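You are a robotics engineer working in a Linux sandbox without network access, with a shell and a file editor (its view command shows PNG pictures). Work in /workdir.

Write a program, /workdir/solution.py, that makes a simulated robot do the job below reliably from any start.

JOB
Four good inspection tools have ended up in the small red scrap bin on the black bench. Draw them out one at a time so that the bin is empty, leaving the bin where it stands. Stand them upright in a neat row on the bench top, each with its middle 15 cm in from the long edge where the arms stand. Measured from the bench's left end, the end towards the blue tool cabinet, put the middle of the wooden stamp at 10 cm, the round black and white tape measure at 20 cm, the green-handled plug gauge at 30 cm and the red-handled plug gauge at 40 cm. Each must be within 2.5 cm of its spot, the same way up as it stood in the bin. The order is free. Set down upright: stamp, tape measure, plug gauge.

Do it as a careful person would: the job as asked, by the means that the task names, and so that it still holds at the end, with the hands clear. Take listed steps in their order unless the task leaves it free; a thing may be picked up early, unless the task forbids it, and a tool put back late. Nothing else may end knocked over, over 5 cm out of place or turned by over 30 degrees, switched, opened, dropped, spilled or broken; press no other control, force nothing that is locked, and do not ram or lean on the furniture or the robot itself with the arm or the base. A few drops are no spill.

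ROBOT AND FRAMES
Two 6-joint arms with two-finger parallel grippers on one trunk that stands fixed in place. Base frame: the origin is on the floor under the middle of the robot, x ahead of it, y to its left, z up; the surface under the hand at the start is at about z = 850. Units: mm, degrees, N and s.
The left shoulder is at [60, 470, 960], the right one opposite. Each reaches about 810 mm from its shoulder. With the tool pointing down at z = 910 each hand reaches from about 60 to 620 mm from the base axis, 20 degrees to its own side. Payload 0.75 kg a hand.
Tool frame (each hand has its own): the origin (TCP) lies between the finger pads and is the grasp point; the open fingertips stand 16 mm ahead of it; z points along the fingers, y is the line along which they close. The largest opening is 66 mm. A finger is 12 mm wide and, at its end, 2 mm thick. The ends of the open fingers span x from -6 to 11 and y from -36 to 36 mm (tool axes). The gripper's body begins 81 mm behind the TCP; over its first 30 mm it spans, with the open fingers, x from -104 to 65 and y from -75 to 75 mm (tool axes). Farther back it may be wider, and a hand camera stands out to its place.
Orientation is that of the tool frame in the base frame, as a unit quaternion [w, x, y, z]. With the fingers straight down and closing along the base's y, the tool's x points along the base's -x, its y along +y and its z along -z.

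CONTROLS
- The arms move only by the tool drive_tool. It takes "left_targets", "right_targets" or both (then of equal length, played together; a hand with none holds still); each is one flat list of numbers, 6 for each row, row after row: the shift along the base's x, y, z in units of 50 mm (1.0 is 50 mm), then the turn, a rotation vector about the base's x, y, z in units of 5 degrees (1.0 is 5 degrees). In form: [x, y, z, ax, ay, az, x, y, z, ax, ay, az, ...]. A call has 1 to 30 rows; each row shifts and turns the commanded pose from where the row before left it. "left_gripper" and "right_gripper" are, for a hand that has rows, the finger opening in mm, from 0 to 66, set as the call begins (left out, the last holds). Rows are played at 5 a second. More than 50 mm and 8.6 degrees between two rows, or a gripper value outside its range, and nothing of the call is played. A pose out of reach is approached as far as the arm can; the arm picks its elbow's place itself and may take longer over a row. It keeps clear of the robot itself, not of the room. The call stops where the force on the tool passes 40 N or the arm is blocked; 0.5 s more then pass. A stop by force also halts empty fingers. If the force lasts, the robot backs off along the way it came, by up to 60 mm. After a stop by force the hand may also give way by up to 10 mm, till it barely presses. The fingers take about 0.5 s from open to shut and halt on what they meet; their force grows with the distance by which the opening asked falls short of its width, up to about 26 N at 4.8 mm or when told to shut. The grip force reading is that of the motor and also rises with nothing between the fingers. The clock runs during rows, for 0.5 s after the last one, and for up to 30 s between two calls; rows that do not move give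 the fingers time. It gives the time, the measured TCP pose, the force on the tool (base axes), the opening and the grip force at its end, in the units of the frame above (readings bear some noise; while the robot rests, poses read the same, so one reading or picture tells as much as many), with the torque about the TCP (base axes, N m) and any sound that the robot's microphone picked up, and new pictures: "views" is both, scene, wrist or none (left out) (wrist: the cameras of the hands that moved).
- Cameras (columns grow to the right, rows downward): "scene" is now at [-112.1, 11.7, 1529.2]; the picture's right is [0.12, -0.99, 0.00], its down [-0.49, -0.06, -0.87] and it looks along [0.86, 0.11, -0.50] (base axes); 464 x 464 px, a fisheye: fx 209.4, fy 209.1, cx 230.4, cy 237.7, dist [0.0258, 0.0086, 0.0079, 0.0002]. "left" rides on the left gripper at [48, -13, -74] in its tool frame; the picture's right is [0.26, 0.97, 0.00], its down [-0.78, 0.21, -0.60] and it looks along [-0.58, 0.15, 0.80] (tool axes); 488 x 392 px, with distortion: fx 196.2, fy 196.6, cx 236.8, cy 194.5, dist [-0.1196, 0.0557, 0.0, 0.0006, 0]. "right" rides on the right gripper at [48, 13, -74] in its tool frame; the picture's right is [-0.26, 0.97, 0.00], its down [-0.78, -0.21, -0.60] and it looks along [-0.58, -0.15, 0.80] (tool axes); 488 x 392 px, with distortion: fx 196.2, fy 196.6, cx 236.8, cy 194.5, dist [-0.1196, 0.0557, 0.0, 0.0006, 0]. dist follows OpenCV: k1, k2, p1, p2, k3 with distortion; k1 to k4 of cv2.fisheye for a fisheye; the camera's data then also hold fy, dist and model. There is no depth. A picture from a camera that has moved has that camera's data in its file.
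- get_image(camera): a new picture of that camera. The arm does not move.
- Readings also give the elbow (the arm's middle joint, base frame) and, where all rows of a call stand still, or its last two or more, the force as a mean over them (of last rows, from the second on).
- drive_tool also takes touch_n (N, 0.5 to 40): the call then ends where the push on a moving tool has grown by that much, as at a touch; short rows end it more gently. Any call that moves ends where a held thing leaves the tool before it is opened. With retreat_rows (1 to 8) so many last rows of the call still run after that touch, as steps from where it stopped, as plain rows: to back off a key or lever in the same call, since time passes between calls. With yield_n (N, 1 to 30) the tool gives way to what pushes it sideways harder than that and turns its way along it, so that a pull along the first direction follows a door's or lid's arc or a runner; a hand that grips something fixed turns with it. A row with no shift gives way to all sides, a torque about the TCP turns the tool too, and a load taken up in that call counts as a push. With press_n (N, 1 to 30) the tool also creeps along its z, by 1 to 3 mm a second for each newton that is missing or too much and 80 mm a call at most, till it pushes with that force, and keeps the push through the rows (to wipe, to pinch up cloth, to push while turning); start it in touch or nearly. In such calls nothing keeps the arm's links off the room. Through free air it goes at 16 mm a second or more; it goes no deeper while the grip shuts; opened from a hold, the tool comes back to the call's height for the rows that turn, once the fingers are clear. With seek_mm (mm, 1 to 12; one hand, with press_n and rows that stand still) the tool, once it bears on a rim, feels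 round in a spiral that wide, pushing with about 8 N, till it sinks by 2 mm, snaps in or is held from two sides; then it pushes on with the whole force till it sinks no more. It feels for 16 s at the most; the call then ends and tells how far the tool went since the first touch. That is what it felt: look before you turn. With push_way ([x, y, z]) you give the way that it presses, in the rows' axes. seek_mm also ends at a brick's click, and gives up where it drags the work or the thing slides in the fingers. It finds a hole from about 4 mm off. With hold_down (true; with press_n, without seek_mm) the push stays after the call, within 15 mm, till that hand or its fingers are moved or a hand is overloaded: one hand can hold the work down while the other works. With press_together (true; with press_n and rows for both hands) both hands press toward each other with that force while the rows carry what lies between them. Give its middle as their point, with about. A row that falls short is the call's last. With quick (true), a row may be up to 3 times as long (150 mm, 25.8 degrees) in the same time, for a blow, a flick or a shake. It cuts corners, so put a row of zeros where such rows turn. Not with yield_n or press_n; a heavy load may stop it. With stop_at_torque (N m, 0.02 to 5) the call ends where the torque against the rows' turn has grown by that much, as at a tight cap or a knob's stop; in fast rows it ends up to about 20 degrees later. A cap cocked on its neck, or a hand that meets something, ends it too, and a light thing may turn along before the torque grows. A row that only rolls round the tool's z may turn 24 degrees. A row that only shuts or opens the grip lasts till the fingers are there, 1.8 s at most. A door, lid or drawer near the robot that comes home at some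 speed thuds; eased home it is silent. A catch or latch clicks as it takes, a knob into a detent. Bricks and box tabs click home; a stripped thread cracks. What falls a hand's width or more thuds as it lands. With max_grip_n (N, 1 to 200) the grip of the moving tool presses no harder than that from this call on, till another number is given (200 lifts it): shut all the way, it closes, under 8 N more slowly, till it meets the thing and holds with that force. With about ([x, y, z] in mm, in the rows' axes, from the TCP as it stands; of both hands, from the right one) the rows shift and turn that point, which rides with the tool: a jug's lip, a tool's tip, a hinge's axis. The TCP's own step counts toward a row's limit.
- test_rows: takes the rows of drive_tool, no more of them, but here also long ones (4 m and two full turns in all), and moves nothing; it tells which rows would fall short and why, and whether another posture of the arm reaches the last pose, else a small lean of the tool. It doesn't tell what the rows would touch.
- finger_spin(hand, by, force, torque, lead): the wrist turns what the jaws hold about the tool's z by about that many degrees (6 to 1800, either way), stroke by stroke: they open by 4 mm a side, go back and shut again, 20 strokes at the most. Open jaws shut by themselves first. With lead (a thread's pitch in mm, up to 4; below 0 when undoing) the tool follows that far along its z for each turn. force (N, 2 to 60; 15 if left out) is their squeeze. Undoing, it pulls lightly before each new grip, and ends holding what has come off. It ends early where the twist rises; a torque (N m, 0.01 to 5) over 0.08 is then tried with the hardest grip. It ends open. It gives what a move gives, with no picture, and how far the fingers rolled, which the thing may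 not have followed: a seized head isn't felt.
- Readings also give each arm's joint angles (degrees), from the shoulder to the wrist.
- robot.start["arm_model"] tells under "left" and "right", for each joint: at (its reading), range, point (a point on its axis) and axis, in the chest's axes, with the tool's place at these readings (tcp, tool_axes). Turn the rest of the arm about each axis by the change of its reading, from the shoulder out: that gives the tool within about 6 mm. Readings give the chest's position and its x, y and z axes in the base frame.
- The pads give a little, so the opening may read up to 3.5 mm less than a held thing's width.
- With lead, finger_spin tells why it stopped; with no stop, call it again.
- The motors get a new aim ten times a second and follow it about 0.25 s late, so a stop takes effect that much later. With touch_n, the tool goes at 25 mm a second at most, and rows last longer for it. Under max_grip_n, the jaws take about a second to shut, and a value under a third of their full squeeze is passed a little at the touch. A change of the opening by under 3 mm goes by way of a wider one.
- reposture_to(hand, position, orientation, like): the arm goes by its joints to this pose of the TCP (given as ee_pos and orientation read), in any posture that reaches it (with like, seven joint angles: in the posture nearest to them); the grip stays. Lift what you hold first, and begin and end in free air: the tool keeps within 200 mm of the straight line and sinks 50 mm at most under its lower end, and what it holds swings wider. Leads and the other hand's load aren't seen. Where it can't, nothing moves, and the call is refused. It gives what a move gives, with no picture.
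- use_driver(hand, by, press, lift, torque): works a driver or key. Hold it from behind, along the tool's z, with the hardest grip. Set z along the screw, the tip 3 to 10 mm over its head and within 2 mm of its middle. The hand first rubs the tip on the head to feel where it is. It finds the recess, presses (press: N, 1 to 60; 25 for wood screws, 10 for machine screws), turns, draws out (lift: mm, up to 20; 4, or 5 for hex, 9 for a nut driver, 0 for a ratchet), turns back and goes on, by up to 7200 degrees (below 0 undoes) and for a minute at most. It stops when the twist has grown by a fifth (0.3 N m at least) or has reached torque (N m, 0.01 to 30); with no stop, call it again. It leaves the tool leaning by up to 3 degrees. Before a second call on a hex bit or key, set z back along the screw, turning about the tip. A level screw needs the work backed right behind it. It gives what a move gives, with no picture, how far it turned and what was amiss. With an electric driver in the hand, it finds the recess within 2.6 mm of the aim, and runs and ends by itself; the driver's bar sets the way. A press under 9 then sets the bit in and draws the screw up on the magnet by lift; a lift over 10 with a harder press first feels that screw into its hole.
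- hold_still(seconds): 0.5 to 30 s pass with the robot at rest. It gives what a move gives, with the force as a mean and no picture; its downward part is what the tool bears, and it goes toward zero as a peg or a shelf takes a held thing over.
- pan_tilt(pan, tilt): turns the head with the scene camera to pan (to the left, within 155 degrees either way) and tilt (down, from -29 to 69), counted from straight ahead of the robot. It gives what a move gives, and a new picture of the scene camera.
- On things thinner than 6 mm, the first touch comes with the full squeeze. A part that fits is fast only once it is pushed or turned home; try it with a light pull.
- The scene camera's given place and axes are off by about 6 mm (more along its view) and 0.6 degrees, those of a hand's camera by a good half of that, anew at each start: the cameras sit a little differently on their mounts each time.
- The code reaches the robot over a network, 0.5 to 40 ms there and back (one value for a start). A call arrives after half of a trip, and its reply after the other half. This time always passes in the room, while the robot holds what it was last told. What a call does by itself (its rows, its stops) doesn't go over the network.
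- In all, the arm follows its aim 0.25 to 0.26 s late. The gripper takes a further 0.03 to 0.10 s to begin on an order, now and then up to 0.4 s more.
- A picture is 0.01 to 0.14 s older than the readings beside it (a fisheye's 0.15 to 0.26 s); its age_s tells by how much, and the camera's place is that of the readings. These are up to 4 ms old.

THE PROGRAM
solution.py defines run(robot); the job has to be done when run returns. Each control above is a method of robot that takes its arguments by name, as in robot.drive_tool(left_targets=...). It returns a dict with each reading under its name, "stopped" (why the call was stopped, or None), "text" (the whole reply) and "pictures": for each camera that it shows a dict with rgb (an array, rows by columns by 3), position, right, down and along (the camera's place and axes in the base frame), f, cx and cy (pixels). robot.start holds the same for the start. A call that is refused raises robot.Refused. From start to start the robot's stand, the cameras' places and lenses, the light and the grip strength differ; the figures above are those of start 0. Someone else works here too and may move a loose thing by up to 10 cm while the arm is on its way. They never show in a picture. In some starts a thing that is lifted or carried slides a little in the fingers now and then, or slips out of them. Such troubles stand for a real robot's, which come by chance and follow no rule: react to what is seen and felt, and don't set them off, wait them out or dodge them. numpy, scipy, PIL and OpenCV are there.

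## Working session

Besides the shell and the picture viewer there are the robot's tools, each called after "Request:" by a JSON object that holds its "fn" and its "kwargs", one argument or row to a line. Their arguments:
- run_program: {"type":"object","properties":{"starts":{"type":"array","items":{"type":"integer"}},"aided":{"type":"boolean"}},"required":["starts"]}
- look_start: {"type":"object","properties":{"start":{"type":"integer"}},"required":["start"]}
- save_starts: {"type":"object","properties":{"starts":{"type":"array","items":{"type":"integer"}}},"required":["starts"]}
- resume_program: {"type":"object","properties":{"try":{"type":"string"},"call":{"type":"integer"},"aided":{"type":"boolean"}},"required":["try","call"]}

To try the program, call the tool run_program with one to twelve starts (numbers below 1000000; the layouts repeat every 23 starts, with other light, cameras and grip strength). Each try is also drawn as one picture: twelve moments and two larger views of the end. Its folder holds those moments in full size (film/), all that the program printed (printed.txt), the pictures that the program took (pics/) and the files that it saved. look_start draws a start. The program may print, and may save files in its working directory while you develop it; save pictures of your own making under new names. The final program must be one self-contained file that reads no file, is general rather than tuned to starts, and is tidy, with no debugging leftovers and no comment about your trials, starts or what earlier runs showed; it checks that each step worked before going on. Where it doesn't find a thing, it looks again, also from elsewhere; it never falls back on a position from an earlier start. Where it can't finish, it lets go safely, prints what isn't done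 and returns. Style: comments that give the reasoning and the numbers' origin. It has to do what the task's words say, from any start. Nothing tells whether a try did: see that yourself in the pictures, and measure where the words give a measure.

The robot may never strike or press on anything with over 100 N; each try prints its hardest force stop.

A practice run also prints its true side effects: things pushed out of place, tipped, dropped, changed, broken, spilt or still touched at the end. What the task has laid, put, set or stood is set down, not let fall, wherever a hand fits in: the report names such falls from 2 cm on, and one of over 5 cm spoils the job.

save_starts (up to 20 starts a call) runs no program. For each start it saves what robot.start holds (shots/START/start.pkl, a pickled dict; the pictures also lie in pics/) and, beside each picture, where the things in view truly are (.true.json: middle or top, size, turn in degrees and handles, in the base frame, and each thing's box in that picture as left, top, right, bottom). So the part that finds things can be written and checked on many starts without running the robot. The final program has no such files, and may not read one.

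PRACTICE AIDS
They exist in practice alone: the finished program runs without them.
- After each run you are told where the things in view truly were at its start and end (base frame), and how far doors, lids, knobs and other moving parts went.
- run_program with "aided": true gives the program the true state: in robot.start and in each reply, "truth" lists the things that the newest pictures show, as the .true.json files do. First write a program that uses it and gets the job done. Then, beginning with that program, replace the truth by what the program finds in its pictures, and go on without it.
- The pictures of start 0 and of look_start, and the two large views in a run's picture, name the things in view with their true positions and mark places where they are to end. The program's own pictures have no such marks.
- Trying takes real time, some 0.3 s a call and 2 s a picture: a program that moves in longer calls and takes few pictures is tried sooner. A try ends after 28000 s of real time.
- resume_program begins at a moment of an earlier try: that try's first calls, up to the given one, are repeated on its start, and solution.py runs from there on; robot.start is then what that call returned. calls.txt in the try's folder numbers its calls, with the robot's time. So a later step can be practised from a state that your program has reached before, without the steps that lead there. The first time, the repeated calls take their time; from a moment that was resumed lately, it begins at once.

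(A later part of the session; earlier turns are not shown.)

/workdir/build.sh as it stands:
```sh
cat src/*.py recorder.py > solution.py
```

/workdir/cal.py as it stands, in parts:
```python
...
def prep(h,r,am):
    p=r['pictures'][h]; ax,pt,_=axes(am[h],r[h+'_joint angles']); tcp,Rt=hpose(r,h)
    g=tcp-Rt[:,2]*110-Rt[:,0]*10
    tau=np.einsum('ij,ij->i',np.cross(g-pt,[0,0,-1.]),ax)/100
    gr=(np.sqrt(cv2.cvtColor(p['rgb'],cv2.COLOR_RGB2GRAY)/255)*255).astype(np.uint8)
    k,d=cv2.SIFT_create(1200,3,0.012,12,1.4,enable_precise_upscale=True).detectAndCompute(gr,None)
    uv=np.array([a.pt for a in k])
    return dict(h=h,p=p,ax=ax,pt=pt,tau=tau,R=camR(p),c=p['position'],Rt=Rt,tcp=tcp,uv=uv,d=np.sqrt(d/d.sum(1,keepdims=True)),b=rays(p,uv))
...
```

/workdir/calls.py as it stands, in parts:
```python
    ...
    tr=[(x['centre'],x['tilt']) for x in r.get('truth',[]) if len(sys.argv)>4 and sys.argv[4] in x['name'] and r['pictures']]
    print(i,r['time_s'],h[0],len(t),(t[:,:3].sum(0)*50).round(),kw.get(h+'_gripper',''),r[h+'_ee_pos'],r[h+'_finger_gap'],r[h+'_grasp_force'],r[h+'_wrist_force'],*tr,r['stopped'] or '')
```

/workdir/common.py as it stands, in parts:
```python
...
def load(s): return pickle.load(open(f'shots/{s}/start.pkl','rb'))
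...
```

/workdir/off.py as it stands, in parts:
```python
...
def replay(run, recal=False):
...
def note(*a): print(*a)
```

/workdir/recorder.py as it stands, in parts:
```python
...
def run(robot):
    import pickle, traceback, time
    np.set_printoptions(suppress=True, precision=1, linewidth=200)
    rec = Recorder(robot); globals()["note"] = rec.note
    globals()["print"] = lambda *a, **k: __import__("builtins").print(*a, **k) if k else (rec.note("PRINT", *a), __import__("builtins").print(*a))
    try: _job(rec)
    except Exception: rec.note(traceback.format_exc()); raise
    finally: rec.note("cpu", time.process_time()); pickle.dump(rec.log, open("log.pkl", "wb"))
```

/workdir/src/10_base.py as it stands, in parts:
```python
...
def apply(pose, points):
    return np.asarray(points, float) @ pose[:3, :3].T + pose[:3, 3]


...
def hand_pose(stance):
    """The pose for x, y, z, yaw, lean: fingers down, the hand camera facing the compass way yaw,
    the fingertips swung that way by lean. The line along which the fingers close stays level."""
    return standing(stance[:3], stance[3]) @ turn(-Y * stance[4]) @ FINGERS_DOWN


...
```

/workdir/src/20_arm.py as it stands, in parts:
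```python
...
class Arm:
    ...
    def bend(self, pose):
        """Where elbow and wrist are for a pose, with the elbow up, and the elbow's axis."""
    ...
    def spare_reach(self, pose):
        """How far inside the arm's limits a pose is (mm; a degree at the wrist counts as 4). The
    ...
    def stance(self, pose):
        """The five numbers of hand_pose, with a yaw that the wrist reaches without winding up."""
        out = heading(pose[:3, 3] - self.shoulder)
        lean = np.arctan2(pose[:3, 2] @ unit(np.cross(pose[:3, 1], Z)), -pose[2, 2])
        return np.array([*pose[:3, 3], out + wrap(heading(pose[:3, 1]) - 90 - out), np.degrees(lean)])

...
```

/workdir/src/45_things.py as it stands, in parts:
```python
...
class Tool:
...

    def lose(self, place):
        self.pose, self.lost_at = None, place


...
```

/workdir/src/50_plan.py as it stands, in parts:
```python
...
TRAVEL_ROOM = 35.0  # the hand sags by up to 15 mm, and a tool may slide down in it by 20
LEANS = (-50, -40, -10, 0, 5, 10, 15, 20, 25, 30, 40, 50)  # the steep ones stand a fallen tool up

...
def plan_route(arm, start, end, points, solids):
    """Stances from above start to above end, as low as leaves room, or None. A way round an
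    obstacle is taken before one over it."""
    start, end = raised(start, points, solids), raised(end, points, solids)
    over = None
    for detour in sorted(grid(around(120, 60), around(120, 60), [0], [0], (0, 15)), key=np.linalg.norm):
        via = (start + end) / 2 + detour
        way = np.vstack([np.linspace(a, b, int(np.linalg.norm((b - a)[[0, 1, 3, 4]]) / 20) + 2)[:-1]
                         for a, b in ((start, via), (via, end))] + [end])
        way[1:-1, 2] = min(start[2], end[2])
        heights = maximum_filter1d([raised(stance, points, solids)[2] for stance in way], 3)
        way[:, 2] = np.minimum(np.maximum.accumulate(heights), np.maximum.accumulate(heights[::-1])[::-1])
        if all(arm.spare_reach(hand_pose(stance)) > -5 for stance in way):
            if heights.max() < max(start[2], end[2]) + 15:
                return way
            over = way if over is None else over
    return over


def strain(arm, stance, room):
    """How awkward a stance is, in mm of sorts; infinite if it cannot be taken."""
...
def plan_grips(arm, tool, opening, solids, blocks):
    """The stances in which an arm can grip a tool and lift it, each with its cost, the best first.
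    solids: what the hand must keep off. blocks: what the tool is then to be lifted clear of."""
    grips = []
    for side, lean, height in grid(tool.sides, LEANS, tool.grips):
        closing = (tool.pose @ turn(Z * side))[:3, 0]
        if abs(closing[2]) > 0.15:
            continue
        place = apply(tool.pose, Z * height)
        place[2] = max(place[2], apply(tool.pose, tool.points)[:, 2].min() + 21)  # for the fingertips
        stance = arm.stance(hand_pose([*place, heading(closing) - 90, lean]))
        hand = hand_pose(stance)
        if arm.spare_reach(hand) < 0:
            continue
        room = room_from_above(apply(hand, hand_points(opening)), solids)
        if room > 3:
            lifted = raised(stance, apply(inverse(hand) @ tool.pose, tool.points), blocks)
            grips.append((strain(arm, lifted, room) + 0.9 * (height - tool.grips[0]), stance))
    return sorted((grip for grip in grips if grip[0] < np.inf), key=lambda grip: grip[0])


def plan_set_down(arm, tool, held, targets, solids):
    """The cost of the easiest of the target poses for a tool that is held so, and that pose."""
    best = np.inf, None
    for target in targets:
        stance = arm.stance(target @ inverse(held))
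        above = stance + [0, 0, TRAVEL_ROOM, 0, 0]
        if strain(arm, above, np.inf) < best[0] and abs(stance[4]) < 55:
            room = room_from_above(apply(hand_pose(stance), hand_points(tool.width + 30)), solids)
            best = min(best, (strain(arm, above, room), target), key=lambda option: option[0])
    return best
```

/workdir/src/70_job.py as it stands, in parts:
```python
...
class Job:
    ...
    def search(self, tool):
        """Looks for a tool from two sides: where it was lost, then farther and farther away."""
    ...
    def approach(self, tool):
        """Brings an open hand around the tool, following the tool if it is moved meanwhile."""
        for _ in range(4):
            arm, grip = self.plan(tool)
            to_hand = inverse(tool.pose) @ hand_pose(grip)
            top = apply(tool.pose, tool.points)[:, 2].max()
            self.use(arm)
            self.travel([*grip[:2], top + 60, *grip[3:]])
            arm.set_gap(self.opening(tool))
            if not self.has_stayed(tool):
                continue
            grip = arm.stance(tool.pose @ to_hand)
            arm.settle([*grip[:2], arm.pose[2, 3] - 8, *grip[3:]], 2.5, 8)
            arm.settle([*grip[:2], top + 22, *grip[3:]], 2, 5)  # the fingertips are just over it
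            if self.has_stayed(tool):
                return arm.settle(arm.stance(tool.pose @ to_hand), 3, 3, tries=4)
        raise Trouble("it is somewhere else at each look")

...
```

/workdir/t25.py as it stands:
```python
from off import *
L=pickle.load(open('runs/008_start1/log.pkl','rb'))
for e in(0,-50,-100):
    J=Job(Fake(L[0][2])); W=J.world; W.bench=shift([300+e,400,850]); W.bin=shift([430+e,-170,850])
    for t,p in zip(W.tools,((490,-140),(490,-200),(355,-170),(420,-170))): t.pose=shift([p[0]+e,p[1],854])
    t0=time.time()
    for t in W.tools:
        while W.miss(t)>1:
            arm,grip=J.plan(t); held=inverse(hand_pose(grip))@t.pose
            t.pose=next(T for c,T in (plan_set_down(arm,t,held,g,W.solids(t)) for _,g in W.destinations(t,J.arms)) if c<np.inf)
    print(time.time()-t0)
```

Request:
{"fn": "run_program", "kwargs": {
  "starts": [13,14,15,16,17,18,19,20,21,22,23,24],
  "aided": true
}}

```text
start 13: the program crashed; ended at 128 s after 70 calls; force stops 0; side effects: none; picture: runs/010_start13/film.png
truly, at the start (base frame, mm): rubber stamp middle [255.0, -170.0, 893.0], turned -90.0 degrees; bench front strip top [325.0, -450.0, 850.0], turned -90.0 degrees; tape measure middle [320.0, -170.0, 887.0], turned -90.0 degrees; green plug gauge middle [390.0, -140.0, 911.0], turned -90.0 degrees; red plug gauge middle [390.0, -200.0, 911.0], turned -90.0 degrees; scrap tray middle [330.0, -170.0, 912.0], turned -90.0 degrees; job card middle [530.0, 210.0, 851.0], turned -87.0 degrees; scrubbing brush middle [547.0, -325.0, 892.0], turned 0.0 degrees; drilled flange middle [560.0, -100.0, 866.0], turned -145.0 degrees; bolt middle [645.0, 150.0, 857.0], turned -66.0 degrees; bolt middle [675.0, 85.0, 857.0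], turned -128.0 degrees
truly, at the end (base frame, mm): rubber stamp middle [255.0, -170.0, 893.0], turned -90.0 degrees; tape measure middle [320.0, -170.0, 887.0], turned -90.0 degrees; green plug gauge middle [349.0, 98.0, 907.0], turned -94.0 degrees; red plug gauge middle [390.0, -200.0, 911.0], turned -90.0 degrees; job card middle [530.0, 210.0, 851.0], turned -87.0 degrees; scrap tray middle [330.0, -170.0, 912.0], turned -90.0 degrees; drilled flange middle [560.0, -100.0, 866.0], turned -145.0 degrees; bolt middle [645.0, 150.0, 857.0], turned -66.0 degrees; bolt middle [675.0, 85.0, 857.0], turned -128.0 degrees; bolt middle [715.0, 160.0, 857.0], turned -98.0 degrees; bolt middle [735.0, 65.0, 857.0], turned -75.0 degrees; ink pad middle [718.0, -90.0, 858.0], turned 180.0 degrees
truly, parts that move: parts scale tare button slides from 0 (shut) to 2 (open) mm: -0 at the start, -0 to -0 on the way, -0 at the end
3. -204. 1066.]
red plug gauge: the right hand has no way to [ 353. -204. 1066.]
stamp: the right hand has no way to [ 248. -173.  993.]
stamp: the right hand has no way to [ 219. -182. 1066.]
stamp: the right hand has no way to [ 219. -182. 1066.]
stamp: the right hand has no way to [ 219. -182. 1066.]
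stamp: the right hand has no way to [ 219. -182. 1066.]
stamp: the right hand has no way to [ 219. -182. 1066.]
stamp: the right hand has no way to [ 219. -182. 1066.]
stamp: the right hand has no way to [ 219. -182. 1066.]
stamp: the right hand has no way to [ 219. -182. 1066.]
stamp: the right hand has no way to [ 219. -182. 1066.]
stamp: the right hand has no way to [ 219. -182. 1066.]
stamp: the right hand has no way to [ 219. -182. 1066.]
tape measure: the right hand has no way to [ 313. -174.  982.]
tape measure: the right hand has no way to [ 284. -179. 1066.]
tape measure: the right hand has no way to [ 284. -179. 1066.]
tape measure: the right hand has no way to [ 284. -179. 1066.]
tape measure: the right hand has no way to [ 284. -179. 1066.]
tape measure: the right hand has no way to [ 284. -179. 1066.]
tape measure: the right hand has no way to [ 284. -179. 1066.]
tape measure: the right hand has no way to [ 284. -179. 1066.]
tape measure: the right hand has no way to [ 284. -179. 1066.]
tape measure: the right hand has no way to [ 284. -179. 1066.]
tape measure: the right hand has no way to [ 284. -179. 1066.]
tape measure: the right hand has no way to [ 284. -179. 1066.]
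Traceback (most recent call last):
  File "solution.py", line 1227, in run
    try: _job(rec)
         ~~~~^^^^^
  File "solution.py", line 1202, in run
    Job(robot).work()
    ~~~~~~~~~~~~~~~^^
  File "solution.py", line 1194, in work
    world.confirm(tool, self.look_at(tool.middle, 0))
                        ~~~~~~~~~~~~^^^^^^^^^^^^^^^^
  File "solution.py", line 1000, in look_at
    self.use(arm)
    ~~~~~~~~^^^^^
  File "solution.py", line 936, in use
    self.park()
    ~~~~~~~~~^^
  File "solution.py", line 942, in park
    self.travel(stance)
    ~~~~~~~~~~~^^^^^^^^
  File "solution.py", line 963, in travel
    raise Trouble(f"the {arm.name} hand has no way to {np.round(stance[:3])}")
<run_path>.Trouble: the right hand has no way to [ 260. -400. 1100.]

start 14: the program ran to its end; ended at 432 s after 262 calls; force stops 0; side effects: none; picture: runs/010_start14/film.png
truly, at the start (base frame, mm): rubber stamp middle [305.0, -170.0, 893.0], turned -90.0 degrees; bench front strip top [375.0, -450.0, 850.0], turned -90.0 degrees; tape measure middle [370.0, -170.0, 887.0], turned -90.0 degrees; green plug gauge middle [440.0, -140.0, 911.0], turned -90.0 degrees; red plug gauge middle [440.0, -200.0, 911.0], turned -90.0 degrees; scrap tray middle [380.0, -170.0, 912.0], turned -90.0 degrees; job card middle [580.0, 210.0, 851.0], turned -87.0 degrees; drilled flange middle [610.0, -100.0, 866.0], turned -145.0 degrees; scrubbing brush middle [597.0, -325.0, 892.0], turned 0.0 degrees; bolt middle [695.0, 150.0, 857.0], turned -66.0 degrees; bolt middle [725.0, 85.0, 857.0], turned -128.0 degrees; nut middle [705.0, 275.0, 853.0], turned -30.0 degrees
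truly, at the end (base frame, mm): rubber stamp middle [400.0, 301.0, 889.0], turned -89.0 degrees; bench front strip top [375.0, -450.0, 850.0], turned -90.0 degrees; tape measure middle [402.0, 200.0, 883.0], turned -88.0 degrees; green plug gauge middle [397.0, 103.0, 907.0], turned -45.0 degrees; red plug gauge middle [399.0, 2.0, 907.0], turned 1.0 degrees; scrap tray middle [380.0, -170.0, 912.0], turned -90.0 degrees; scrubbing brush middle [597.0, -325.0, 892.0], turned 0.0 degrees; job card middle [580.0, 210.0, 851.0], turned -87.0 degrees; washer middle [625.0, 335.0, 851.0], turned -90.0 degrees; turned flange middle [610.0, -550.0, 866.0], turned -100.0 degrees
truly, parts that move: parts scale tare button slides from 0 (shut) to 2 (open) mm: -0 at the start, -0 to -0 on the way, -0 at the end

start 15: the program ran to its end; ended at 364 s after 217 calls; force stops 0; side effects: none; picture: runs/010_start15/film.png
truly, at the start (base frame, mm): rubber stamp middle [255.0, -170.0, 893.0], turned -90.0 degrees; bench front strip top [325.0, -450.0, 850.0], turned -90.0 degrees; tape measure middle [320.0, -170.0, 887.0], turned -90.0 degrees; green plug gauge middle [390.0, -140.0, 911.0], turned -90.0 degrees; red plug gauge middle [390.0, -200.0, 911.0], turned -90.0 degrees; scrap tray middle [330.0, -170.0, 912.0], turned -90.0 degrees; drilled flange middle [560.0, -100.0, 866.0], turned -145.0 degrees; job card middle [530.0, 210.0, 851.0], turned -87.0 degrees; scrubbing brush middle [547.0, -325.0, 892.0], turned 0.0 degrees; bolt middle [645.0, 150.0, 857.0], turned -66.0 degrees
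truly, at the end (base frame, mm): rubber stamp middle [355.0, 300.0, 889.0], turned 89.0 degrees; bench front strip top [325.0, -450.0, 850.0], turned -90.0 degrees; tape measure middle [351.0, 200.0, 883.0], turned -89.0 degrees; green plug gauge middle [347.0, 104.0, 907.0], turned -103.0 degrees; red plug gauge middle [351.0, 3.0, 907.0], turned -60.0 degrees; scrap tray middle [330.0, -170.0, 912.0], turned -90.0 degrees; scrubbing brush middle [547.0, -325.0, 892.0], turned 0.0 degrees; turned flange middle [560.0, -550.0, 866.0], turned -100.0 degrees; washer middle [575.0, 335.0, 851.0], turned -90.0 degrees; job card middle [530.0, 210.0, 851.0], turned -87.0 degrees
truly, parts that move: parts scale tare button slides from 0 (shut) to 2 (open) mm: -0 at the start, -0 to -0 on the way, -0 at the end

start 16: the program ran to its end; ended at 425 s after 246 calls; force stops 0; side effects: none; picture: runs/010_start16/film.png
truly, at the start (base frame, mm): rubber stamp middle [305.0, -170.0, 893.0], turned -90.0 degrees; bench front strip top [375.0, -450.0, 850.0], turned -90.0 degrees; tape measure middle [370.0, -170.0, 887.0], turned -90.0 degrees; green plug gauge middle [440.0, -140.0, 911.0], turned -90.0 degrees; red plug gauge middle [440.0, -200.0, 911.0], turned -90.0 degrees; scrap tray middle [380.0, -170.0, 912.0], turned -90.0 degrees; job card middle [580.0, 210.0, 851.0], turned -87.0 degrees; drilled flange middle [610.0, -100.0, 866.0], turned -145.0 degrees; scrubbing brush middle [597.0, -325.0, 892.0], turned 0.0 degrees; bolt middle [695.0, 150.0, 857.0], turned -66.0 degrees; bolt middle [725.0, 85.0, 857.0], turned -128.0 degrees
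truly, at the end (base frame, mm): rubber stamp middle [404.0, 297.0, 889.0], turned -90.0 degrees; bench front strip top [375.0, -450.0, 850.0], turned -90.0 degrees; tape measure middle [404.0, 200.0, 883.0], turned -88.0 degrees; green plug gauge middle [403.0, 100.0, 907.0], turned -78.0 degrees; red plug gauge middle [404.0, -4.0, 907.0], turned 10.0 degrees; scrap tray middle [380.0, -170.0, 912.0], turned -90.0 degrees; scrubbing brush middle [597.0, -325.0, 892.0], turned 0.0 degrees; turned flange middle [610.0, -550.0, 866.0], turned -100.0 degrees; washer middle [625.0, 335.0, 851.0], turned -90.0 degrees; job card middle [580.0, 210.0, 851.0], turned -87.0 degrees
truly, parts that move: parts scale tare button slides from 0 (shut) to 2 (open) mm: -0 at the start, -0 to -0 on the way, -0 at the end

start 17: the program ran to its end; ended at 1904 s after 595 calls; force stops 0; side effects: none; picture: runs/010_start17/film.png
truly, at the start (base frame, mm): rubber stamp middle [305.0, -170.0, 893.0], turned -90.0 degrees; bench front strip top [375.0, -450.0, 850.0], turned -90.0 degrees; tape measure middle [370.0, -170.0, 887.0], turned -90.0 degrees; green plug gauge middle [440.0, -140.0, 911.0], turned -90.0 degrees; red plug gauge middle [440.0, -200.0, 911.0], turned -90.0 degrees; scrap tray middle [380.0, -170.0, 912.0], turned -90.0 degrees; job card middle [580.0, 210.0, 851.0], turned -87.0 degrees; drilled flange middle [610.0, -100.0, 866.0], turned -145.0 degrees; scrubbing brush middle [597.0, -325.0, 892.0], turned 0.0 degrees; bolt middle [695.0, 150.0, 857.0], turned -66.0 degrees; bolt middle [725.0, 85.0, 857.0], turned -128.0 degrees
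truly, at the end (base frame, mm): rubber stamp middle [305.0, -170.0, 893.0], turned -90.0 degrees; bench front strip top [375.0, -450.0, 850.0], turned -90.0 degrees; tape measure middle [370.0, -170.0, 887.0], turned -90.0 degrees; green plug gauge middle [325.0, 1.0, 907.0], turned -59.0 degrees; red plug gauge middle [397.0, -8.0, 907.0], turned 14.0 degrees; scrap tray middle [380.0, -170.0, 912.0], turned -90.0 degrees; scrubbing brush middle [597.0, -325.0, 892.0], turned 0.0 degrees; turned flange middle [610.0, -550.0, 866.0], turned -100.0 degrees
stamp: no hand can get at it
stamp: no hand can get at it
stamp: no hand can get at it
stamp: no hand can get at it
tape measure: no hand can get at it
tape measure: no hand can get at it
tape measure: no hand can get at it
tape measure: no hand can get at it
tape measure: no hand can get at it
tape measure: no hand can get at it
tape measure: no hand can get at it
tape measure: no hand can get at it
green plug gauge: the left hand has no way to [ 330.    2. 1025.]
green plug gauge: the left hand has no way to [ 331.    3. 1025.]
green plug gauge: the left hand has no way to [ 330.    3. 1025.]
green plug gauge: the left hand has no way to [ 331.    3. 1025.]
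green plug gauge: the left hand has no way to [ 331.    3. 1025.]
green plug gauge: the left hand has no way to [ 331.    3. 1025.]
green plug gauge: the left hand has no way to [ 330.    3. 1025.]
green plug gauge: the left hand has no way to [ 331.    3. 1025.]
stamp: no hand can get at it
stamp: no hand can get at it
stamp: no hand can get at it
stamp: no hand can get at it
stamp: no hand can get at it
stamp: no hand can get at it
stamp: no hand can get at it
stamp: no hand can get at it
tape measure: no hand can get at it
tape measure: no hand can get at it
tape measure: no hand can get at it
tape measure: no hand can get at it
tape measure: no hand can get at it
tape measure: no hand can get at it
tape measure: no hand can get at it
tape measure: no hand can get at it
green plug gauge: the left hand has no way to [ 330.    3. 1025.]
green plug gauge: the left hand has no way to [ 331.    3. 1025.]
green plug gauge: the left hand has no way to [ 331.    2. 1025.]
green plug gauge: the left hand has no way to [ 330.    3. 1025.]
green plug gauge: the left hand has no way to [ 330.    3. 1025.]
green plug gauge: the left hand has no way to [ 330.    3. 1025.]
green plug gauge: the left hand has no way to [ 330.    3. 1025.]
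green plug gauge: the left hand has no way to [ 331.    3. 1025.]
stamp: no hand can get at it
stamp: no hand can get at it
stamp: no hand can get at it
stamp: no hand can get at it
stamp: no hand can get at it
stamp: no hand can get at it
stamp: no hand can get at it
stamp: no hand can get at it
tape measure: no hand can get at it
tape measure: no hand can get at it
tape measure: no hand can get at it
tape measure: no hand can get at it
tape measure: no hand can get at it
tape measure: no hand can get at it
tape measure: no hand can get at it
tape measure: no hand can get at it

start 18: the program ran to its end; ended at 412 s after 250 calls; force stops 0; side effects: none; picture: runs/010_start18/film.png
truly, at the start (base frame, mm): rubber stamp middle [305.0, -170.0, 893.0], turned -90.0 degrees; bench front strip top [375.0, -450.0, 850.0], turned -90.0 degrees; tape measure middle [370.0, -170.0, 887.0], turned -90.0 degrees; green plug gauge middle [440.0, -140.0, 911.0], turned -90.0 degrees; red plug gauge middle [440.0, -200.0, 911.0], turned -90.0 degrees; scrap tray middle [380.0, -170.0, 912.0], turned -90.0 degrees; job card middle [580.0, 210.0, 851.0], turned -87.0 degrees; drilled flange middle [610.0, -100.0, 866.0], turned -145.0 degrees; scrubbing brush middle [597.0, -325.0, 892.0], turned 0.0 degrees; bolt middle [695.0, 150.0, 857.0], turned -66.0 degrees
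truly, at the end (base frame, mm): rubber stamp middle [403.0, 298.0, 889.0], turned -90.0 degrees; bench front strip top [375.0, -450.0, 850.0], turned -90.0 degrees; tape measure middle [403.0, 201.0, 883.0], turned -88.0 degrees; green plug gauge middle [400.0, 104.0, 907.0], turned -61.0 degrees; red plug gauge middle [403.0, -4.0, 907.0], turned 4.0 degrees; scrap tray middle [380.0, -170.0, 912.0], turned -90.0 degrees; scrubbing brush middle [597.0, -325.0, 892.0], turned 0.0 degrees; washer middle [625.0, 335.0, 851.0], turned -90.0 degrees; job card middle [580.0, 210.0, 851.0], turned -87.0 degrees; turned flange middle [610.0, -550.0, 866.0], turned -100.0 degrees
truly, parts that move: parts scale tare button slides from 0 (shut) to 2 (open) mm: -0 at the start, -0 to -0 on the way, -0 at the end

start 19: the program ran to its end; ended at 438 s after 263 calls; force stops 0; side effects: none; picture: runs/010_start19/film.png
truly, at the start (base frame, mm): rubber stamp middle [305.0, -170.0, 893.0], turned -90.0 degrees; bench front strip top [375.0, -450.0, 850.0], turned -90.0 degrees; tape measure middle [370.0, -170.0, 887.0], turned -90.0 degrees; green plug gauge middle [440.0, -140.0, 911.0], turned -90.0 degrees; red plug gauge middle [440.0, -200.0, 911.0], turned -90.0 degrees; scrap tray middle [380.0, -170.0, 912.0], turned -90.0 degrees; drilled flange middle [610.0, -100.0, 866.0], turned -145.0 degrees; job card middle [580.0, 210.0, 851.0], turned -87.0 degrees; scrubbing brush middle [597.0, -325.0, 892.0], turned 0.0 degrees; bolt middle [695.0, 150.0, 857.0], turned -66.0 degrees
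truly, at the end (base frame, mm): rubber stamp middle [402.0, 299.0, 889.0], turned 93.0 degrees; bench front strip top [375.0, -450.0, 850.0], turned -90.0 degrees; tape measure middle [398.0, 202.0, 883.0], turned -89.0 degrees; green plug gauge middle [401.0, 102.0, 907.0], turned -45.0 degrees; red plug gauge middle [398.0, -1.0, 907.0], turned -2.0 degrees; scrap tray middle [380.0, -170.0, 912.0], turned -90.0 degrees; scrubbing brush middle [597.0, -325.0, 892.0], turned 0.0 degrees
truly, parts that move: parts scale tare button slides from 0 (shut) to 2 (open) mm: -0 at the start, -0 to -0 on the way, -0 at the end

start 20: the program ran to its end; ended at 425 s after 246 calls; force stops 0; side effects: none; picture: runs/010_start20/film.png
truly, at the start (base frame, mm): rubber stamp middle [305.0, -170.0, 893.0], turned -90.0 degrees; bench front strip top [375.0, -450.0, 850.0], turned -90.0 degrees; tape measure middle [370.0, -170.0, 887.0], turned -90.0 degrees; green plug gauge middle [440.0, -140.0, 911.0], turned -90.0 degrees; red plug gauge middle [440.0, -200.0, 911.0], turned -90.0 degrees; scrap tray middle [380.0, -170.0, 912.0], turned -90.0 degrees; job card middle [580.0, 210.0, 851.0], turned -87.0 degrees; drilled flange middle [610.0, -100.0, 866.0], turned -145.0 degrees; scrubbing brush middle [597.0, -325.0, 892.0], turned 0.0 degrees
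truly, at the end (base frame, mm): rubber stamp middle [403.0, 295.0, 889.0], turned 91.0 degrees; bench front strip top [375.0, -450.0, 850.0], turned -90.0 degrees; tape measure middle [405.0, 203.0, 883.0], turned 89.0 degrees; green plug gauge middle [400.0, 99.0, 907.0], turned -80.0 degrees; red plug gauge middle [399.0, 1.0, 907.0], turned -3.0 degrees; scrap tray middle [380.0, -170.0, 912.0], turned -90.0 degrees; scrubbing brush middle [597.0, -325.0, 892.0], turned 0.0 degrees; turned flange middle [610.0, -550.0, 866.0], turned -100.0 degrees
truly, parts that move: parts scale tare button slides from 0 (shut) to 2 (open) mm: -0 at the start, -0 to -0 on the way, -0 at the end

start 21: the program ran to its end; ended at 486 s after 274 calls; force stops 0; side effects: none; picture: runs/010_start21/film.png
truly, at the start (base frame, mm): rubber stamp middle [305.0, -170.0, 893.0], turned -90.0 degrees; bench front strip top [375.0, -450.0, 850.0], turned -90.0 degrees; tape measure middle [370.0, -170.0, 887.0], turned -90.0 degrees; green plug gauge middle [440.0, -140.0, 911.0], turned -90.0 degrees; red plug gauge middle [440.0, -200.0, 911.0], turned -90.0 degrees; scrap tray middle [380.0, -170.0, 912.0], turned -90.0 degrees; job card middle [580.0, 210.0, 851.0], turned -87.0 degrees; drilled flange middle [610.0, -100.0, 866.0], turned -145.0 degrees; scrubbing brush middle [597.0, -325.0, 892.0], turned 0.0 degrees; bolt middle [695.0, 150.0, 857.0], turned -66.0 degrees; bolt middle [725.0, 85.0, 857.0], turned -128.0 degrees
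truly, at the end (base frame, mm): rubber stamp middle [404.0, 300.0, 889.0], turned -90.0 degrees; bench front strip top [375.0, -450.0, 850.0], turned -90.0 degrees; tape measure middle [403.0, 198.0, 883.0], turned 91.0 degrees; green plug gauge middle [402.0, 100.0, 907.0], turned -59.0 degrees; red plug gauge middle [399.0, -2.0, 907.0], turned -12.0 degrees; scrap tray middle [380.0, -170.0, 912.0], turned -90.0 degrees; scrubbing brush middle [597.0, -325.0, 892.0], turned 0.0 degrees; turned flange middle [610.0, -550.0, 866.0], turned -100.0 degrees; washer middle [625.0, 335.0, 851.0], turned -90.0 degrees; job card middle [580.0, 210.0, 851.0], turned -87.0 degrees
truly, parts that move: parts scale tare button slides from 0 (shut) to 2 (open) mm: -0 at the start, -0 to -0 on the way, -0 at the end
tape measure: the right arm was stopped: stopped in row 10 (right hand): the held thing left the tool; the commanded pose is now the measured one

start 22: the program crashed; ended at 346 s after 212 calls; force stops 0; side effects: none; picture: runs/010_start22/film.png
truly, at the start (base frame, mm): rubber stamp middle [305.0, -170.0, 893.0], turned -90.0 degrees; bench front strip top [375.0, -450.0, 850.0], turned -90.0 degrees; tape measure middle [370.0, -170.0, 887.0], turned -90.0 degrees; green plug gauge middle [440.0, -140.0, 911.0], turned -90.0 degrees; red plug gauge middle [440.0, -200.0, 911.0], turned -90.0 degrees; scrap tray middle [380.0, -170.0, 912.0], turned -90.0 degrees; drilled flange middle [610.0, -100.0, 866.0], turned -145.0 degrees; job card middle [580.0, 210.0, 851.0], turned -87.0 degrees; scrubbing brush middle [597.0, -325.0, 892.0], turned 0.0 degrees
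truly, at the end (base frame, mm): rubber stamp middle [402.0, 298.0, 889.0], turned -91.0 degrees; tape measure middle [304.0, 41.0, 883.0], turned -91.0 degrees; green plug gauge middle [403.0, 98.0, 907.0], turned -52.0 degrees; red plug gauge middle [398.0, 1.0, 907.0], turned 1.0 degrees; scrap tray middle [380.0, -170.0, 912.0], turned -90.0 degrees; job card middle [580.0, 210.0, 851.0], turned -87.0 degrees; drilled flange middle [610.0, -100.0, 866.0], turned -145.0 degrees; bolt middle [695.0, 150.0, 857.0], turned -66.0 degrees; bolt middle [725.0, 85.0, 857.0], turned -128.0 degrees
tape measure: the right hand has no way to [ 260. -400. 1100.]
tape measure: the right hand has no way to [ 260. -400. 1100.]
tape measure: the right hand has no way to [ 260. -400. 1100.]
tape measure: the right hand has no way to [ 260. -400. 1100.]
tape measure: the right hand has no way to [ 260. -400. 1100.]
tape measure: the right hand has no way to [ 260. -400. 1100.]
tape measure: the right hand has no way to [ 260. -400. 1100.]
tape measure: the right hand has no way to [ 260. -400. 1100.]
tape measure: the right hand has no way to [ 260. -400. 1100.]
tape measure: the right hand has no way to [ 260. -400. 1100.]
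tape measure: the right hand has no way to [ 260. -400. 1100.]
Traceback (most recent call last):
  File "solution.py", line 1227, in run
    try: _job(rec)
         ~~~~^^^^^
  File "solution.py", line 1202, in run
    Job(robot).work()
    ~~~~~~~~~~~~~~~^^
  File "solution.py", line 1194, in work
    world.confirm(tool, self.look_at(tool.middle, 0))
                        ~~~~~~~~~~~~^^^^^^^^^^^^^^^^
  File "solution.py", line 1000, in look_at
    self.use(arm)
    ~~~~~~~~^^^^^
  File "solution.py", line 936, in use
    self.park()
    ~~~~~~~~~^^
  File "solution.py", line 942, in park
    self.travel(stance)
    ~~~~~~~~~~~^^^^^^^^
  File "solution.py", line 963, in travel
    raise Trouble(f"the {arm.name} hand has no way to {np.round(stance[:3])}")
<run_path>.Trouble: the right hand has no way to [ 260. -400. 1100.]

start 23: the program ran to its end; ended at 1759 s after 566 calls; force stops 0; side effects: none; picture: runs/010_start23/film.png
truly, at the start (base frame, mm): rubber stamp middle [355.0, -170.0, 893.0], turned -90.0 degrees; bench front strip top [425.0, -450.0, 850.0], turned -90.0 degrees; tape measure middle [420.0, -170.0, 887.0], turned -90.0 degrees; green plug gauge middle [490.0, -140.0, 911.0], turned -90.0 degrees; red plug gauge middle [490.0, -200.0, 911.0], turned -90.0 degrees; scrap tray middle [430.0, -170.0, 912.0], turned -90.0 degrees; job card middle [630.0, 210.0, 851.0], turned -87.0 degrees; drilled flange middle [660.0, -100.0, 866.0], turned -145.0 degrees; scrubbing brush middle [647.0, -325.0, 892.0], turned 0.0 degrees; washer middle [675.0, 335.0, 851.0], turned -90.0 degrees
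truly, at the end (base frame, mm): rubber stamp middle [355.0, -170.0, 893.0], turned -90.0 degrees; bench front strip top [425.0, -450.0, 850.0], turned -90.0 degrees; tape measure middle [420.0, -170.0, 887.0], turned -90.0 degrees; green plug gauge middle [357.0, 2.0, 907.0], turned -135.0 degrees; red plug gauge middle [453.0, 1.0, 907.0], turned -15.0 degrees; scrap tray middle [430.0, -170.0, 912.0], turned -90.0 degrees; scrubbing brush middle [647.0, -325.0, 892.0], turned 0.0 degrees
truly, parts that move: parts scale tare button slides from 0 (shut) to 2 (open) mm: -0 at the start, -0 to -0 on the way, -0 at the end
stamp: no hand can get at it
stamp: no hand can get at it
stamp: no hand can get at it
stamp: no hand can get at it
tape measure: no hand can get at it
tape measure: no hand can get at it
tape measure: no hand can get at it
tape measure: no hand can get at it
tape measure: no hand can get at it
tape measure: no hand can get at it
tape measure: no hand can get at it
tape measure: no hand can get at it
green plug gauge: the left hand has no way to [ 356.    0. 1027.]
green plug gauge: the left hand has no way to [ 357.    1. 1027.]
green plug gauge: the left hand has no way to [ 357.    1. 1027.]
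green plug gauge: the left hand has no way to [ 357.    1. 1027.]
green plug gauge: the left hand has no way to [ 357.    0. 1027.]
green plug gauge: the left hand has no way to [ 357.    1. 1027.]
green plug gauge: the left hand has no way to [ 357.    1. 1027.]
green plug gauge: the left hand has no way to [ 357.    1. 1027.]
stamp: no hand can get at it
stamp: no hand can get at it
stamp: no hand can get at it
stamp: no hand can get at it
stamp: no hand can get at it
stamp: no hand can get at it
stamp: no hand can get at it
stamp: no hand can get at it
tape measure: no hand can get at it
tape measure: no hand can get at it
tape measure: no hand can get at it
tape measure: no hand can get at it
tape measure: no hand can get at it
tape measure: no hand can get at it
tape measure: no hand can get at it
tape measure: no hand can get at it
green plug gauge: the left hand has no way to [ 356.    1. 1027.]
green plug gauge: the left hand has no way to [ 357.    1. 1027.]
green plug gauge: the left hand has no way to [ 357.    1. 1027.]
green plug gauge: the left hand has no way to [ 357.    1. 1027.]
green plug gauge: the left hand has no way to [ 357.    1. 1027.]
green plug gauge: the left hand has no way to [ 357.    1. 1027.]
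green plug gauge: the left hand has no way to [ 357.    1. 1027.]
green plug gauge: the left hand has no way to [ 357.    1. 1027.]
stamp: no hand can get at it
stamp: no hand can get at it
stamp: no hand can get at it
stamp: no hand can get at it
stamp: no hand can get at it
stamp: no hand can get at it
stamp: no hand can get at it
stamp: no hand can get at it
tape measure: no hand can get at it
tape measure: no hand can get at it
tape measure: no hand can get at it
tape measure: no hand can get at it
tape measure: no hand can get at it
tape measure: no hand can get at it
tape measure: no hand can get at it
tape measure: no hand can get at it

start 24: the program ran to its end; ended at 364 s after 214 calls; force stops 0; side effects: none; picture: runs/010_start24/film.png
truly, at the start (base frame, mm): rubber stamp middle [255.0, -170.0, 893.0], turned -90.0 degrees; bench front strip top [325.0, -450.0, 850.0], turned -90.0 degrees; tape measure middle [320.0, -170.0, 887.0], turned -90.0 degrees; green plug gauge middle [390.0, -140.0, 911.0], turned -90.0 degrees; red plug gauge middle [390.0, -200.0, 911.0], turned -90.0 degrees; scrap tray middle [330.0, -170.0, 912.0], turned -90.0 degrees; job card middle [530.0, 210.0, 851.0], turned -87.0 degrees; drilled flange middle [560.0, -100.0, 866.0], turned -145.0 degrees; scrubbing brush middle [547.0, -325.0, 892.0], turned 0.0 degrees; bolt middle [645.0, 150.0, 857.0], turned -66.0 degrees; bolt middle [675.0, 85.0, 857.0], turned -128.0 degrees; bolt middle [715.0, 160.0, 857.0], turned -98.0 degrees; bolt middle [735.0, 65.0, 857.0], turned -75.0 degrees; bronze bush middle [700.0, -275.0, 864.0], turned -90.0 degrees
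truly, at the end (base frame, mm): rubber stamp middle [345.0, 298.0, 889.0], turned -90.0 degrees; bench front strip top [325.0, -450.0, 850.0], turned -90.0 degrees; tape measure middle [349.0, 199.0, 883.0], turned -91.0 degrees; green plug gauge middle [350.0, 102.0, 907.0], turned -104.0 degrees; red plug gauge middle [351.0, 3.0, 907.0], turned 0.0 degrees; scrap tray middle [330.0, -170.0, 912.0], turned -90.0 degrees; scrubbing brush middle [547.0, -325.0, 892.0], turned 0.0 degrees; turned flange middle [560.0, -550.0, 866.0], turned -100.0 degrees; washer middle [575.0, 335.0, 851.0], turned -90.0 degrees; job card middle [530.0, 210.0, 851.0], turned -87.0 degrees
truly, parts that move: parts scale tare button slides from 0 (shut) to 2 (open) mm: -0 at the start, -0 to -0 on the way, -0 at the end
```

```bash
cd /workdir; python3 - <<'E'
s=open('recorder.py').read()
s=s.replace('''lambda *a, **k: __import__("builtins").print(*a, **k) if k else (rec.note("PRINT", *a), __import__("builtins").print(*a))''','''lambda *a, **k: __import__("builtins").print(*a, **k) if k else rec.note("PRINT", *a)''')
s=s.replace('rec.note(traceback.format_exc()); raise','rec.note("CRASH", traceback.format_exc())')
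open('recorder.py','w').write(s)
E
for r in 13 17 22 23; do echo == $r; grep -m1 -B3 PRINT runs/010_start$r/notes.txt; done; cat > t28.py <<'E'
from off import *
for run,i,h in(('13',70,'right'),('22',211,'right')):
    L,A,V,S,pts=replay('010_start'+run); a=A[h]; s=a.stance(a.pose); e,w,l=a.bend(a.pose)
    print(run,s,a.spare_reach(hand_pose(s)),np.linalg.norm(w-a.shoulder),np.linalg.norm(a.bend(a.reading)[1]-a.shoulder),L[-1][2][h+'_joint angles'],L[-1][2][h+'_wrist_force'])
E
python3 t28.py; grep -A12 -B4 PRINT runs/010_start21/notes.txt
```

```text
== 13
70 found green 18 [346.4  94.8 851.2] 11 0 0.42
70 found green 110 [346.6  94.8 851.2] 9 0 0.42
70 plan red p right 21 [ 383.2 -204.4  935.2  -46.1   15. ] 9 [346.9  -4.4 931.2  59.2  15. ]
70 PRINT red plug gauge: the right hand has no way to [ 383. -204. 1030.]
== 17
65 down green 0.3 5.0 15.2
70 found green 18 [330.9   3.2 850.1] -13 0 0.44
70 plan green left 2 [330.9   3.2 922.1 -57.6   0. ] 28 [404.6 101.8 922.1 -44.9   0. ]
71 PRINT green plug gauge: the left hand has no way to [ 331.    3. 1025.]
== 22
208 down tape  4.1 10.7 31.8
212 found tape  18 [307.2  35.8 849.7] -1 0 0.48
212 plan tape  left 7 [307.2  35.8 889.7 -91.4   5. ] 13 [406.1 195.8 889.7 -90.7   5. ]
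212 PRINT tape measure: the right hand has no way to [ 260. -400. 1100.]
== 23
64 down green -0.2 6.1 16.7
69 found green 18 [357.3   2.  851.5] 7 0 0.45
69 plan green left 4 [357.3   2.  923.5 -62.6   5. ] 34 [452.8  97.  923.5 -45.1   5. ]
70 PRINT green plug gauge: the left hand has no way to [ 357.    2. 1027.]
13 [ 345.3   94.9 1017.5   60.1   24.3] -8.79776735700716 600.7953511911415 601.0060770501099 [64.9, 48.5, 0.0, 25.5, -3.2, 79.8, 2.4] [2.0, 4.9, -2.9]
22 [308.2  40.2 971.5  88.7   0.8] -11.074553623388624 602.6949240248612 602.980051151997 [63.4, 52.7, 0.0, 22.0, 3.6, 104.5, -25.4] [-9.7, -21.4, -5.9]
186 plan tape  right 39 [ 365.9 -171.6  904.9   89.6    0. ] 11 [302.4  -0.6 900.9  90.    0. ]
190 found tape  18 [ 365.2 -171.9  853.9] 1 0 0.54
193 found tape  18 [ 364.7 -172.2  853.9] 1 0 0.48
196 !! stopped in row 10 (right hand): the held thing left the tool; the commanded pose is now the measured one {'stopped in row 10 (right hand)': 'the held thing left the tool; the commanded pose is now the measured one'}
196 PRINT tape measure: the right arm was stopped: stopped in row 10 (right hand): the held thing left the tool; the commanded pose is now the measured one
206 bin [ 364.1 -170.8] -0.0 0.59
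206 found tape  130 [ 361.  -176.8  853.9] -1 0 0.5
206 plan tape  right 43 [ 361.  -176.8  904.9  -91.4    0. ] 11 [302.4  -0.6 900.9  90.    0. ]
209 found tape  18 [ 360.8 -176.9  853.9] -1 0 0.52
212 found tape  18 [ 361.4 -177.2  853.9] -1 0 0.43
219 held tape  [-1.  -0.4 -3.1] [-0.5  0.2  0.4] 0.3
227 down tape  5.9 12.4 31.6
231 found tape  18 [300.7  -0.1 849.9] -177 0 0.5
231 plan tape  left 9 [300.7  -0.1 889.9 -87.4  10. ] 13 [397.5 199.3 889.9 -90.   10. ]
235 found tape  18 [300.8   0.6 849.9] -179 0 0.44
239 found tape  18 [300.2   1.1 849.9] 178 0 0.34
239 found tape  110 [300.2   1.  849.9] 177 0 0.34
```

```bash
cd /workdir; cat > ed.py <<'E'
def sub(f,a,b):
    f='src/'+f; s=open(f).read(); assert s.count(a)==1,(f,s.count(a),a); open(f,'w').write(s.replace(a,b))
E
python3 - <<'E'
from ed import sub
sub('50_plan.py','''    over = None
''','''    least_spare = min(0, arm.spare_reach(hand_pose(start)), arm.spare_reach(hand_pose(end))) - 5
    over = None
''')
sub('50_plan.py','> -5 for stance in way','> least_spare for stance in way')
sub('50_plan.py','''            grips.append((strain(arm, lifted''','''            lifted[2] = max(lifted[2], tool.top(tool.pose) + HOVER)
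            grips.append((strain(arm, lifted''')
sub('50_plan.py','''        above = stance + [0, 0, TRAVEL_ROOM, 0, 0]
''','''        above = np.array([*stance[:2], tool.top(target) + HOVER, *stance[3:]])
''')
sub('50_plan.py','''LEANS = (''','''HOVER = TRAVEL_ROOM + 20  # of an empty hand over a tool; the fingertips stand out by 16
LEANS = (''')
sub('45_things.py','''    def lose(self''','''    def top(self, pose):
        return apply(pose, self.points)[:, 2].max()

    def lose(self''')
sub('70_job.py','''            top = apply(tool.pose, tool.points)[:, 2].max()
''','''            top = tool.top(tool.pose)
''')
sub('70_job.py','top + 60','top + HOVER')
E
python3 t25.py; cat > score.py <<'E'
import sys,glob,pickle,re,numpy as np
G={'rubber stamp':300,'tape measure':200,'green plug gauge':100,'red plug gauge':0}
for d in sorted(glob.glob(f'runs/{sys.argv[1]}_start*'),key=lambda d:int(d.split('start')[1])):
    L=pickle.load(open(d+'/log.pkl','rb')); T={}; T0={}
    for n,kw,r in L:
        for t in r.get('truth',[]): T[t['name']]=t; T0.setdefault(t['name'],t)
    x=T0['scrap tray']['centre'][0]+20
    N=open(d+'/notes.txt').read()
    F=max(np.linalg.norm(r[h+'_wrist_force']) for n,kw,r in L for h in('left','right') if h+'_wrist_force' in r)
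    sl=[(int(l.split()[0]),l.split()[2],round(np.linalg.norm(np.array(re.search(r'\[(.*?)\]',l)[1].split(),float)))) for l in N.splitlines() if ' held ' in l and '[' in l]
    print(d[5:],int(x),[(round(np.hypot(T[k]['centre'][0]-x,T[k]['centre'][1]-y)) if T[k]['tilt']<8 else 'TILT') for k,y in G.items()],'bin',round(np.linalg.norm(np.subtract(T['scrap tray']['centre'],T0['scrap tray']['centre']))),'F',round(F),'t',round(L[-1][2]['time_s']),[s for s in sl if s[2]>11],'CRASH'*('CRASH' in N),[(l.split()[0],l.split('PRINT')[1][1:6],'slip' if 'left the tool' in l else l.split(':')[-1][:30]) for l in N.splitlines() if 'PRINT' in l][:4])
E
python3 score.py 010
```

```text
plan green right 54 [ 490. -140.  942.   60.   25.] 9 [355.   0. 938.  45.  25.]
plan green left 8 [355.   0. 922. -60.  15.] 46 [450. 100. 922. -45.  15.]
plan red p right 36 [ 490. -200.  942.  -30.   25.] 9 [450.  -0. 938.  45.  25.]
plan stamp right 39 [ 355. -170.  906.    0.    5.] 9 [355.  10. 902.  75.   5.]
plan stamp left 8 [355.  10. 902. -60.   5.] 15 [450. 300. 902.  45.   5.]
plan tape  right 68 [ 420. -170.  905.   90.    5.] 5 [355.  10. 901.  90.   5.]
plan tape  left 9 [355.  10. 890. -90.  10.] 13 [450. 200. 890. -90.  10.]
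11.88773775100708
plan green right 52 [ 440. -140.  942.   60.   20.] 9 [345.  -0. 938.  60.  20.]
plan green left 8 [345.   0. 922. -60.  15.] 46 [400. 100. 922. -45.  15.]
plan red p right 23 [ 440. -200.  934.  -45.   20.] 12 [400.   0. 930.  60.  20.]
plan stamp right 29 [ 305. -170.  906.    0.    0.] 12 [305. -10. 902.  90.   0.]
plan stamp left 5 [305. -10. 902. -75.   5.] 15 [400. 300. 902.  15.   5.]
plan tape  right 39 [ 370. -170.  905.   90.    0.] 11 [305. -10. 901.  90.   0.]
plan tape  left 9 [305. -10. 890. -90.  10.] 11 [400. 200. 890. -90.  10.]
13.838069438934326
plan green right 45 [ 390. -140.  950.   75.   30.] 9 [350. 100. 946.  60.  30.]
plan red p right 19 [ 390. -200.  934.  -45.   15.] 9 [350.   0. 930.  60.  15.]
plan stamp right 29 [ 255. -170.  906.    0.    0.] 12 [255. -10. 902.  90.   0.]
plan stamp left 5 [ 255.  -10.  902. -105.    5.] 13 [350. 300. 902. -15.   5.]
plan tape  right 38 [ 320. -170.  905.   90.    0.] 11 [255. -10. 901.  90.   0.]
plan tape  left 8 [255. -10. 890. -90.  10.] 11 [350. 200. 890. -90.  10.]
11.00570559501648
010_start13 350 [480, 371, 2, 204] bin 0 F 37 t 128 []  [('70', 'red p', ' the right hand has no way to '), ('70', 'red p', ' the right hand has no way to '), ('70', 'red p', ' the right hand has no way to '), ('70', 'red p', ' the right hand has no way to ')]
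010_start14 400 [1, 2, 4, 2] bin 0 F 31 t 432 []  []
010_start15 350 [5, 1, 5, 3] bin 0 F 29 t 364 [(187, 'tape', 31)]  []
010_start16 400 [5, 4, 3, 6] bin 0 F 35 t 425 []  []
010_start17 400 [480, 371, 124, 9] bin 0 F 31 t 1904 []  [('71', 'green', ' the left hand has no way to ['), ('77', 'green', ' the left hand has no way to ['), ('83', 'green', ' the left hand has no way to ['), ('89', 'green', ' the left hand has no way to [')]
010_start18 400 [4, 3, 4, 5] bin 0 F 34 t 412 []  []
010_start19 400 [2, 3, 2, 2] bin 0 F 35 t 438 []  []
010_start20 400 [6, 6, 1, 1] bin 0 F 36 t 425 []  []
010_start21 400 [4, 4, 2, 2] bin 0 F 33 t 486 [(88, 'green', 15), (113, 'red', 19)]  [('196', 'tape ', 'slip')]
010_start22 400 [3, 186, 4, 2] bin 0 F 32 t 346 []  [('212', 'tape ', ' the right hand has no way to '), ('212', 'tape ', ' the right hand has no way to '), ('212', 'tape ', ' the right hand has no way to '), ('212', 'tape ', ' the right hand has no way to ')]
010_start23 450 [480, 371, 135, 3] bin 0 F 31 t 1759 []  [('70', 'green', ' the left hand has no way to ['), ('76', 'green', ' the left hand has no way to ['), ('82', 'green', ' the left hand has no way to ['), ('88', 'green', ' the left hand has no way to [')]
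010_start24 350 [5, 1, 2, 3] bin 0 F 34 t 364 []  []
```

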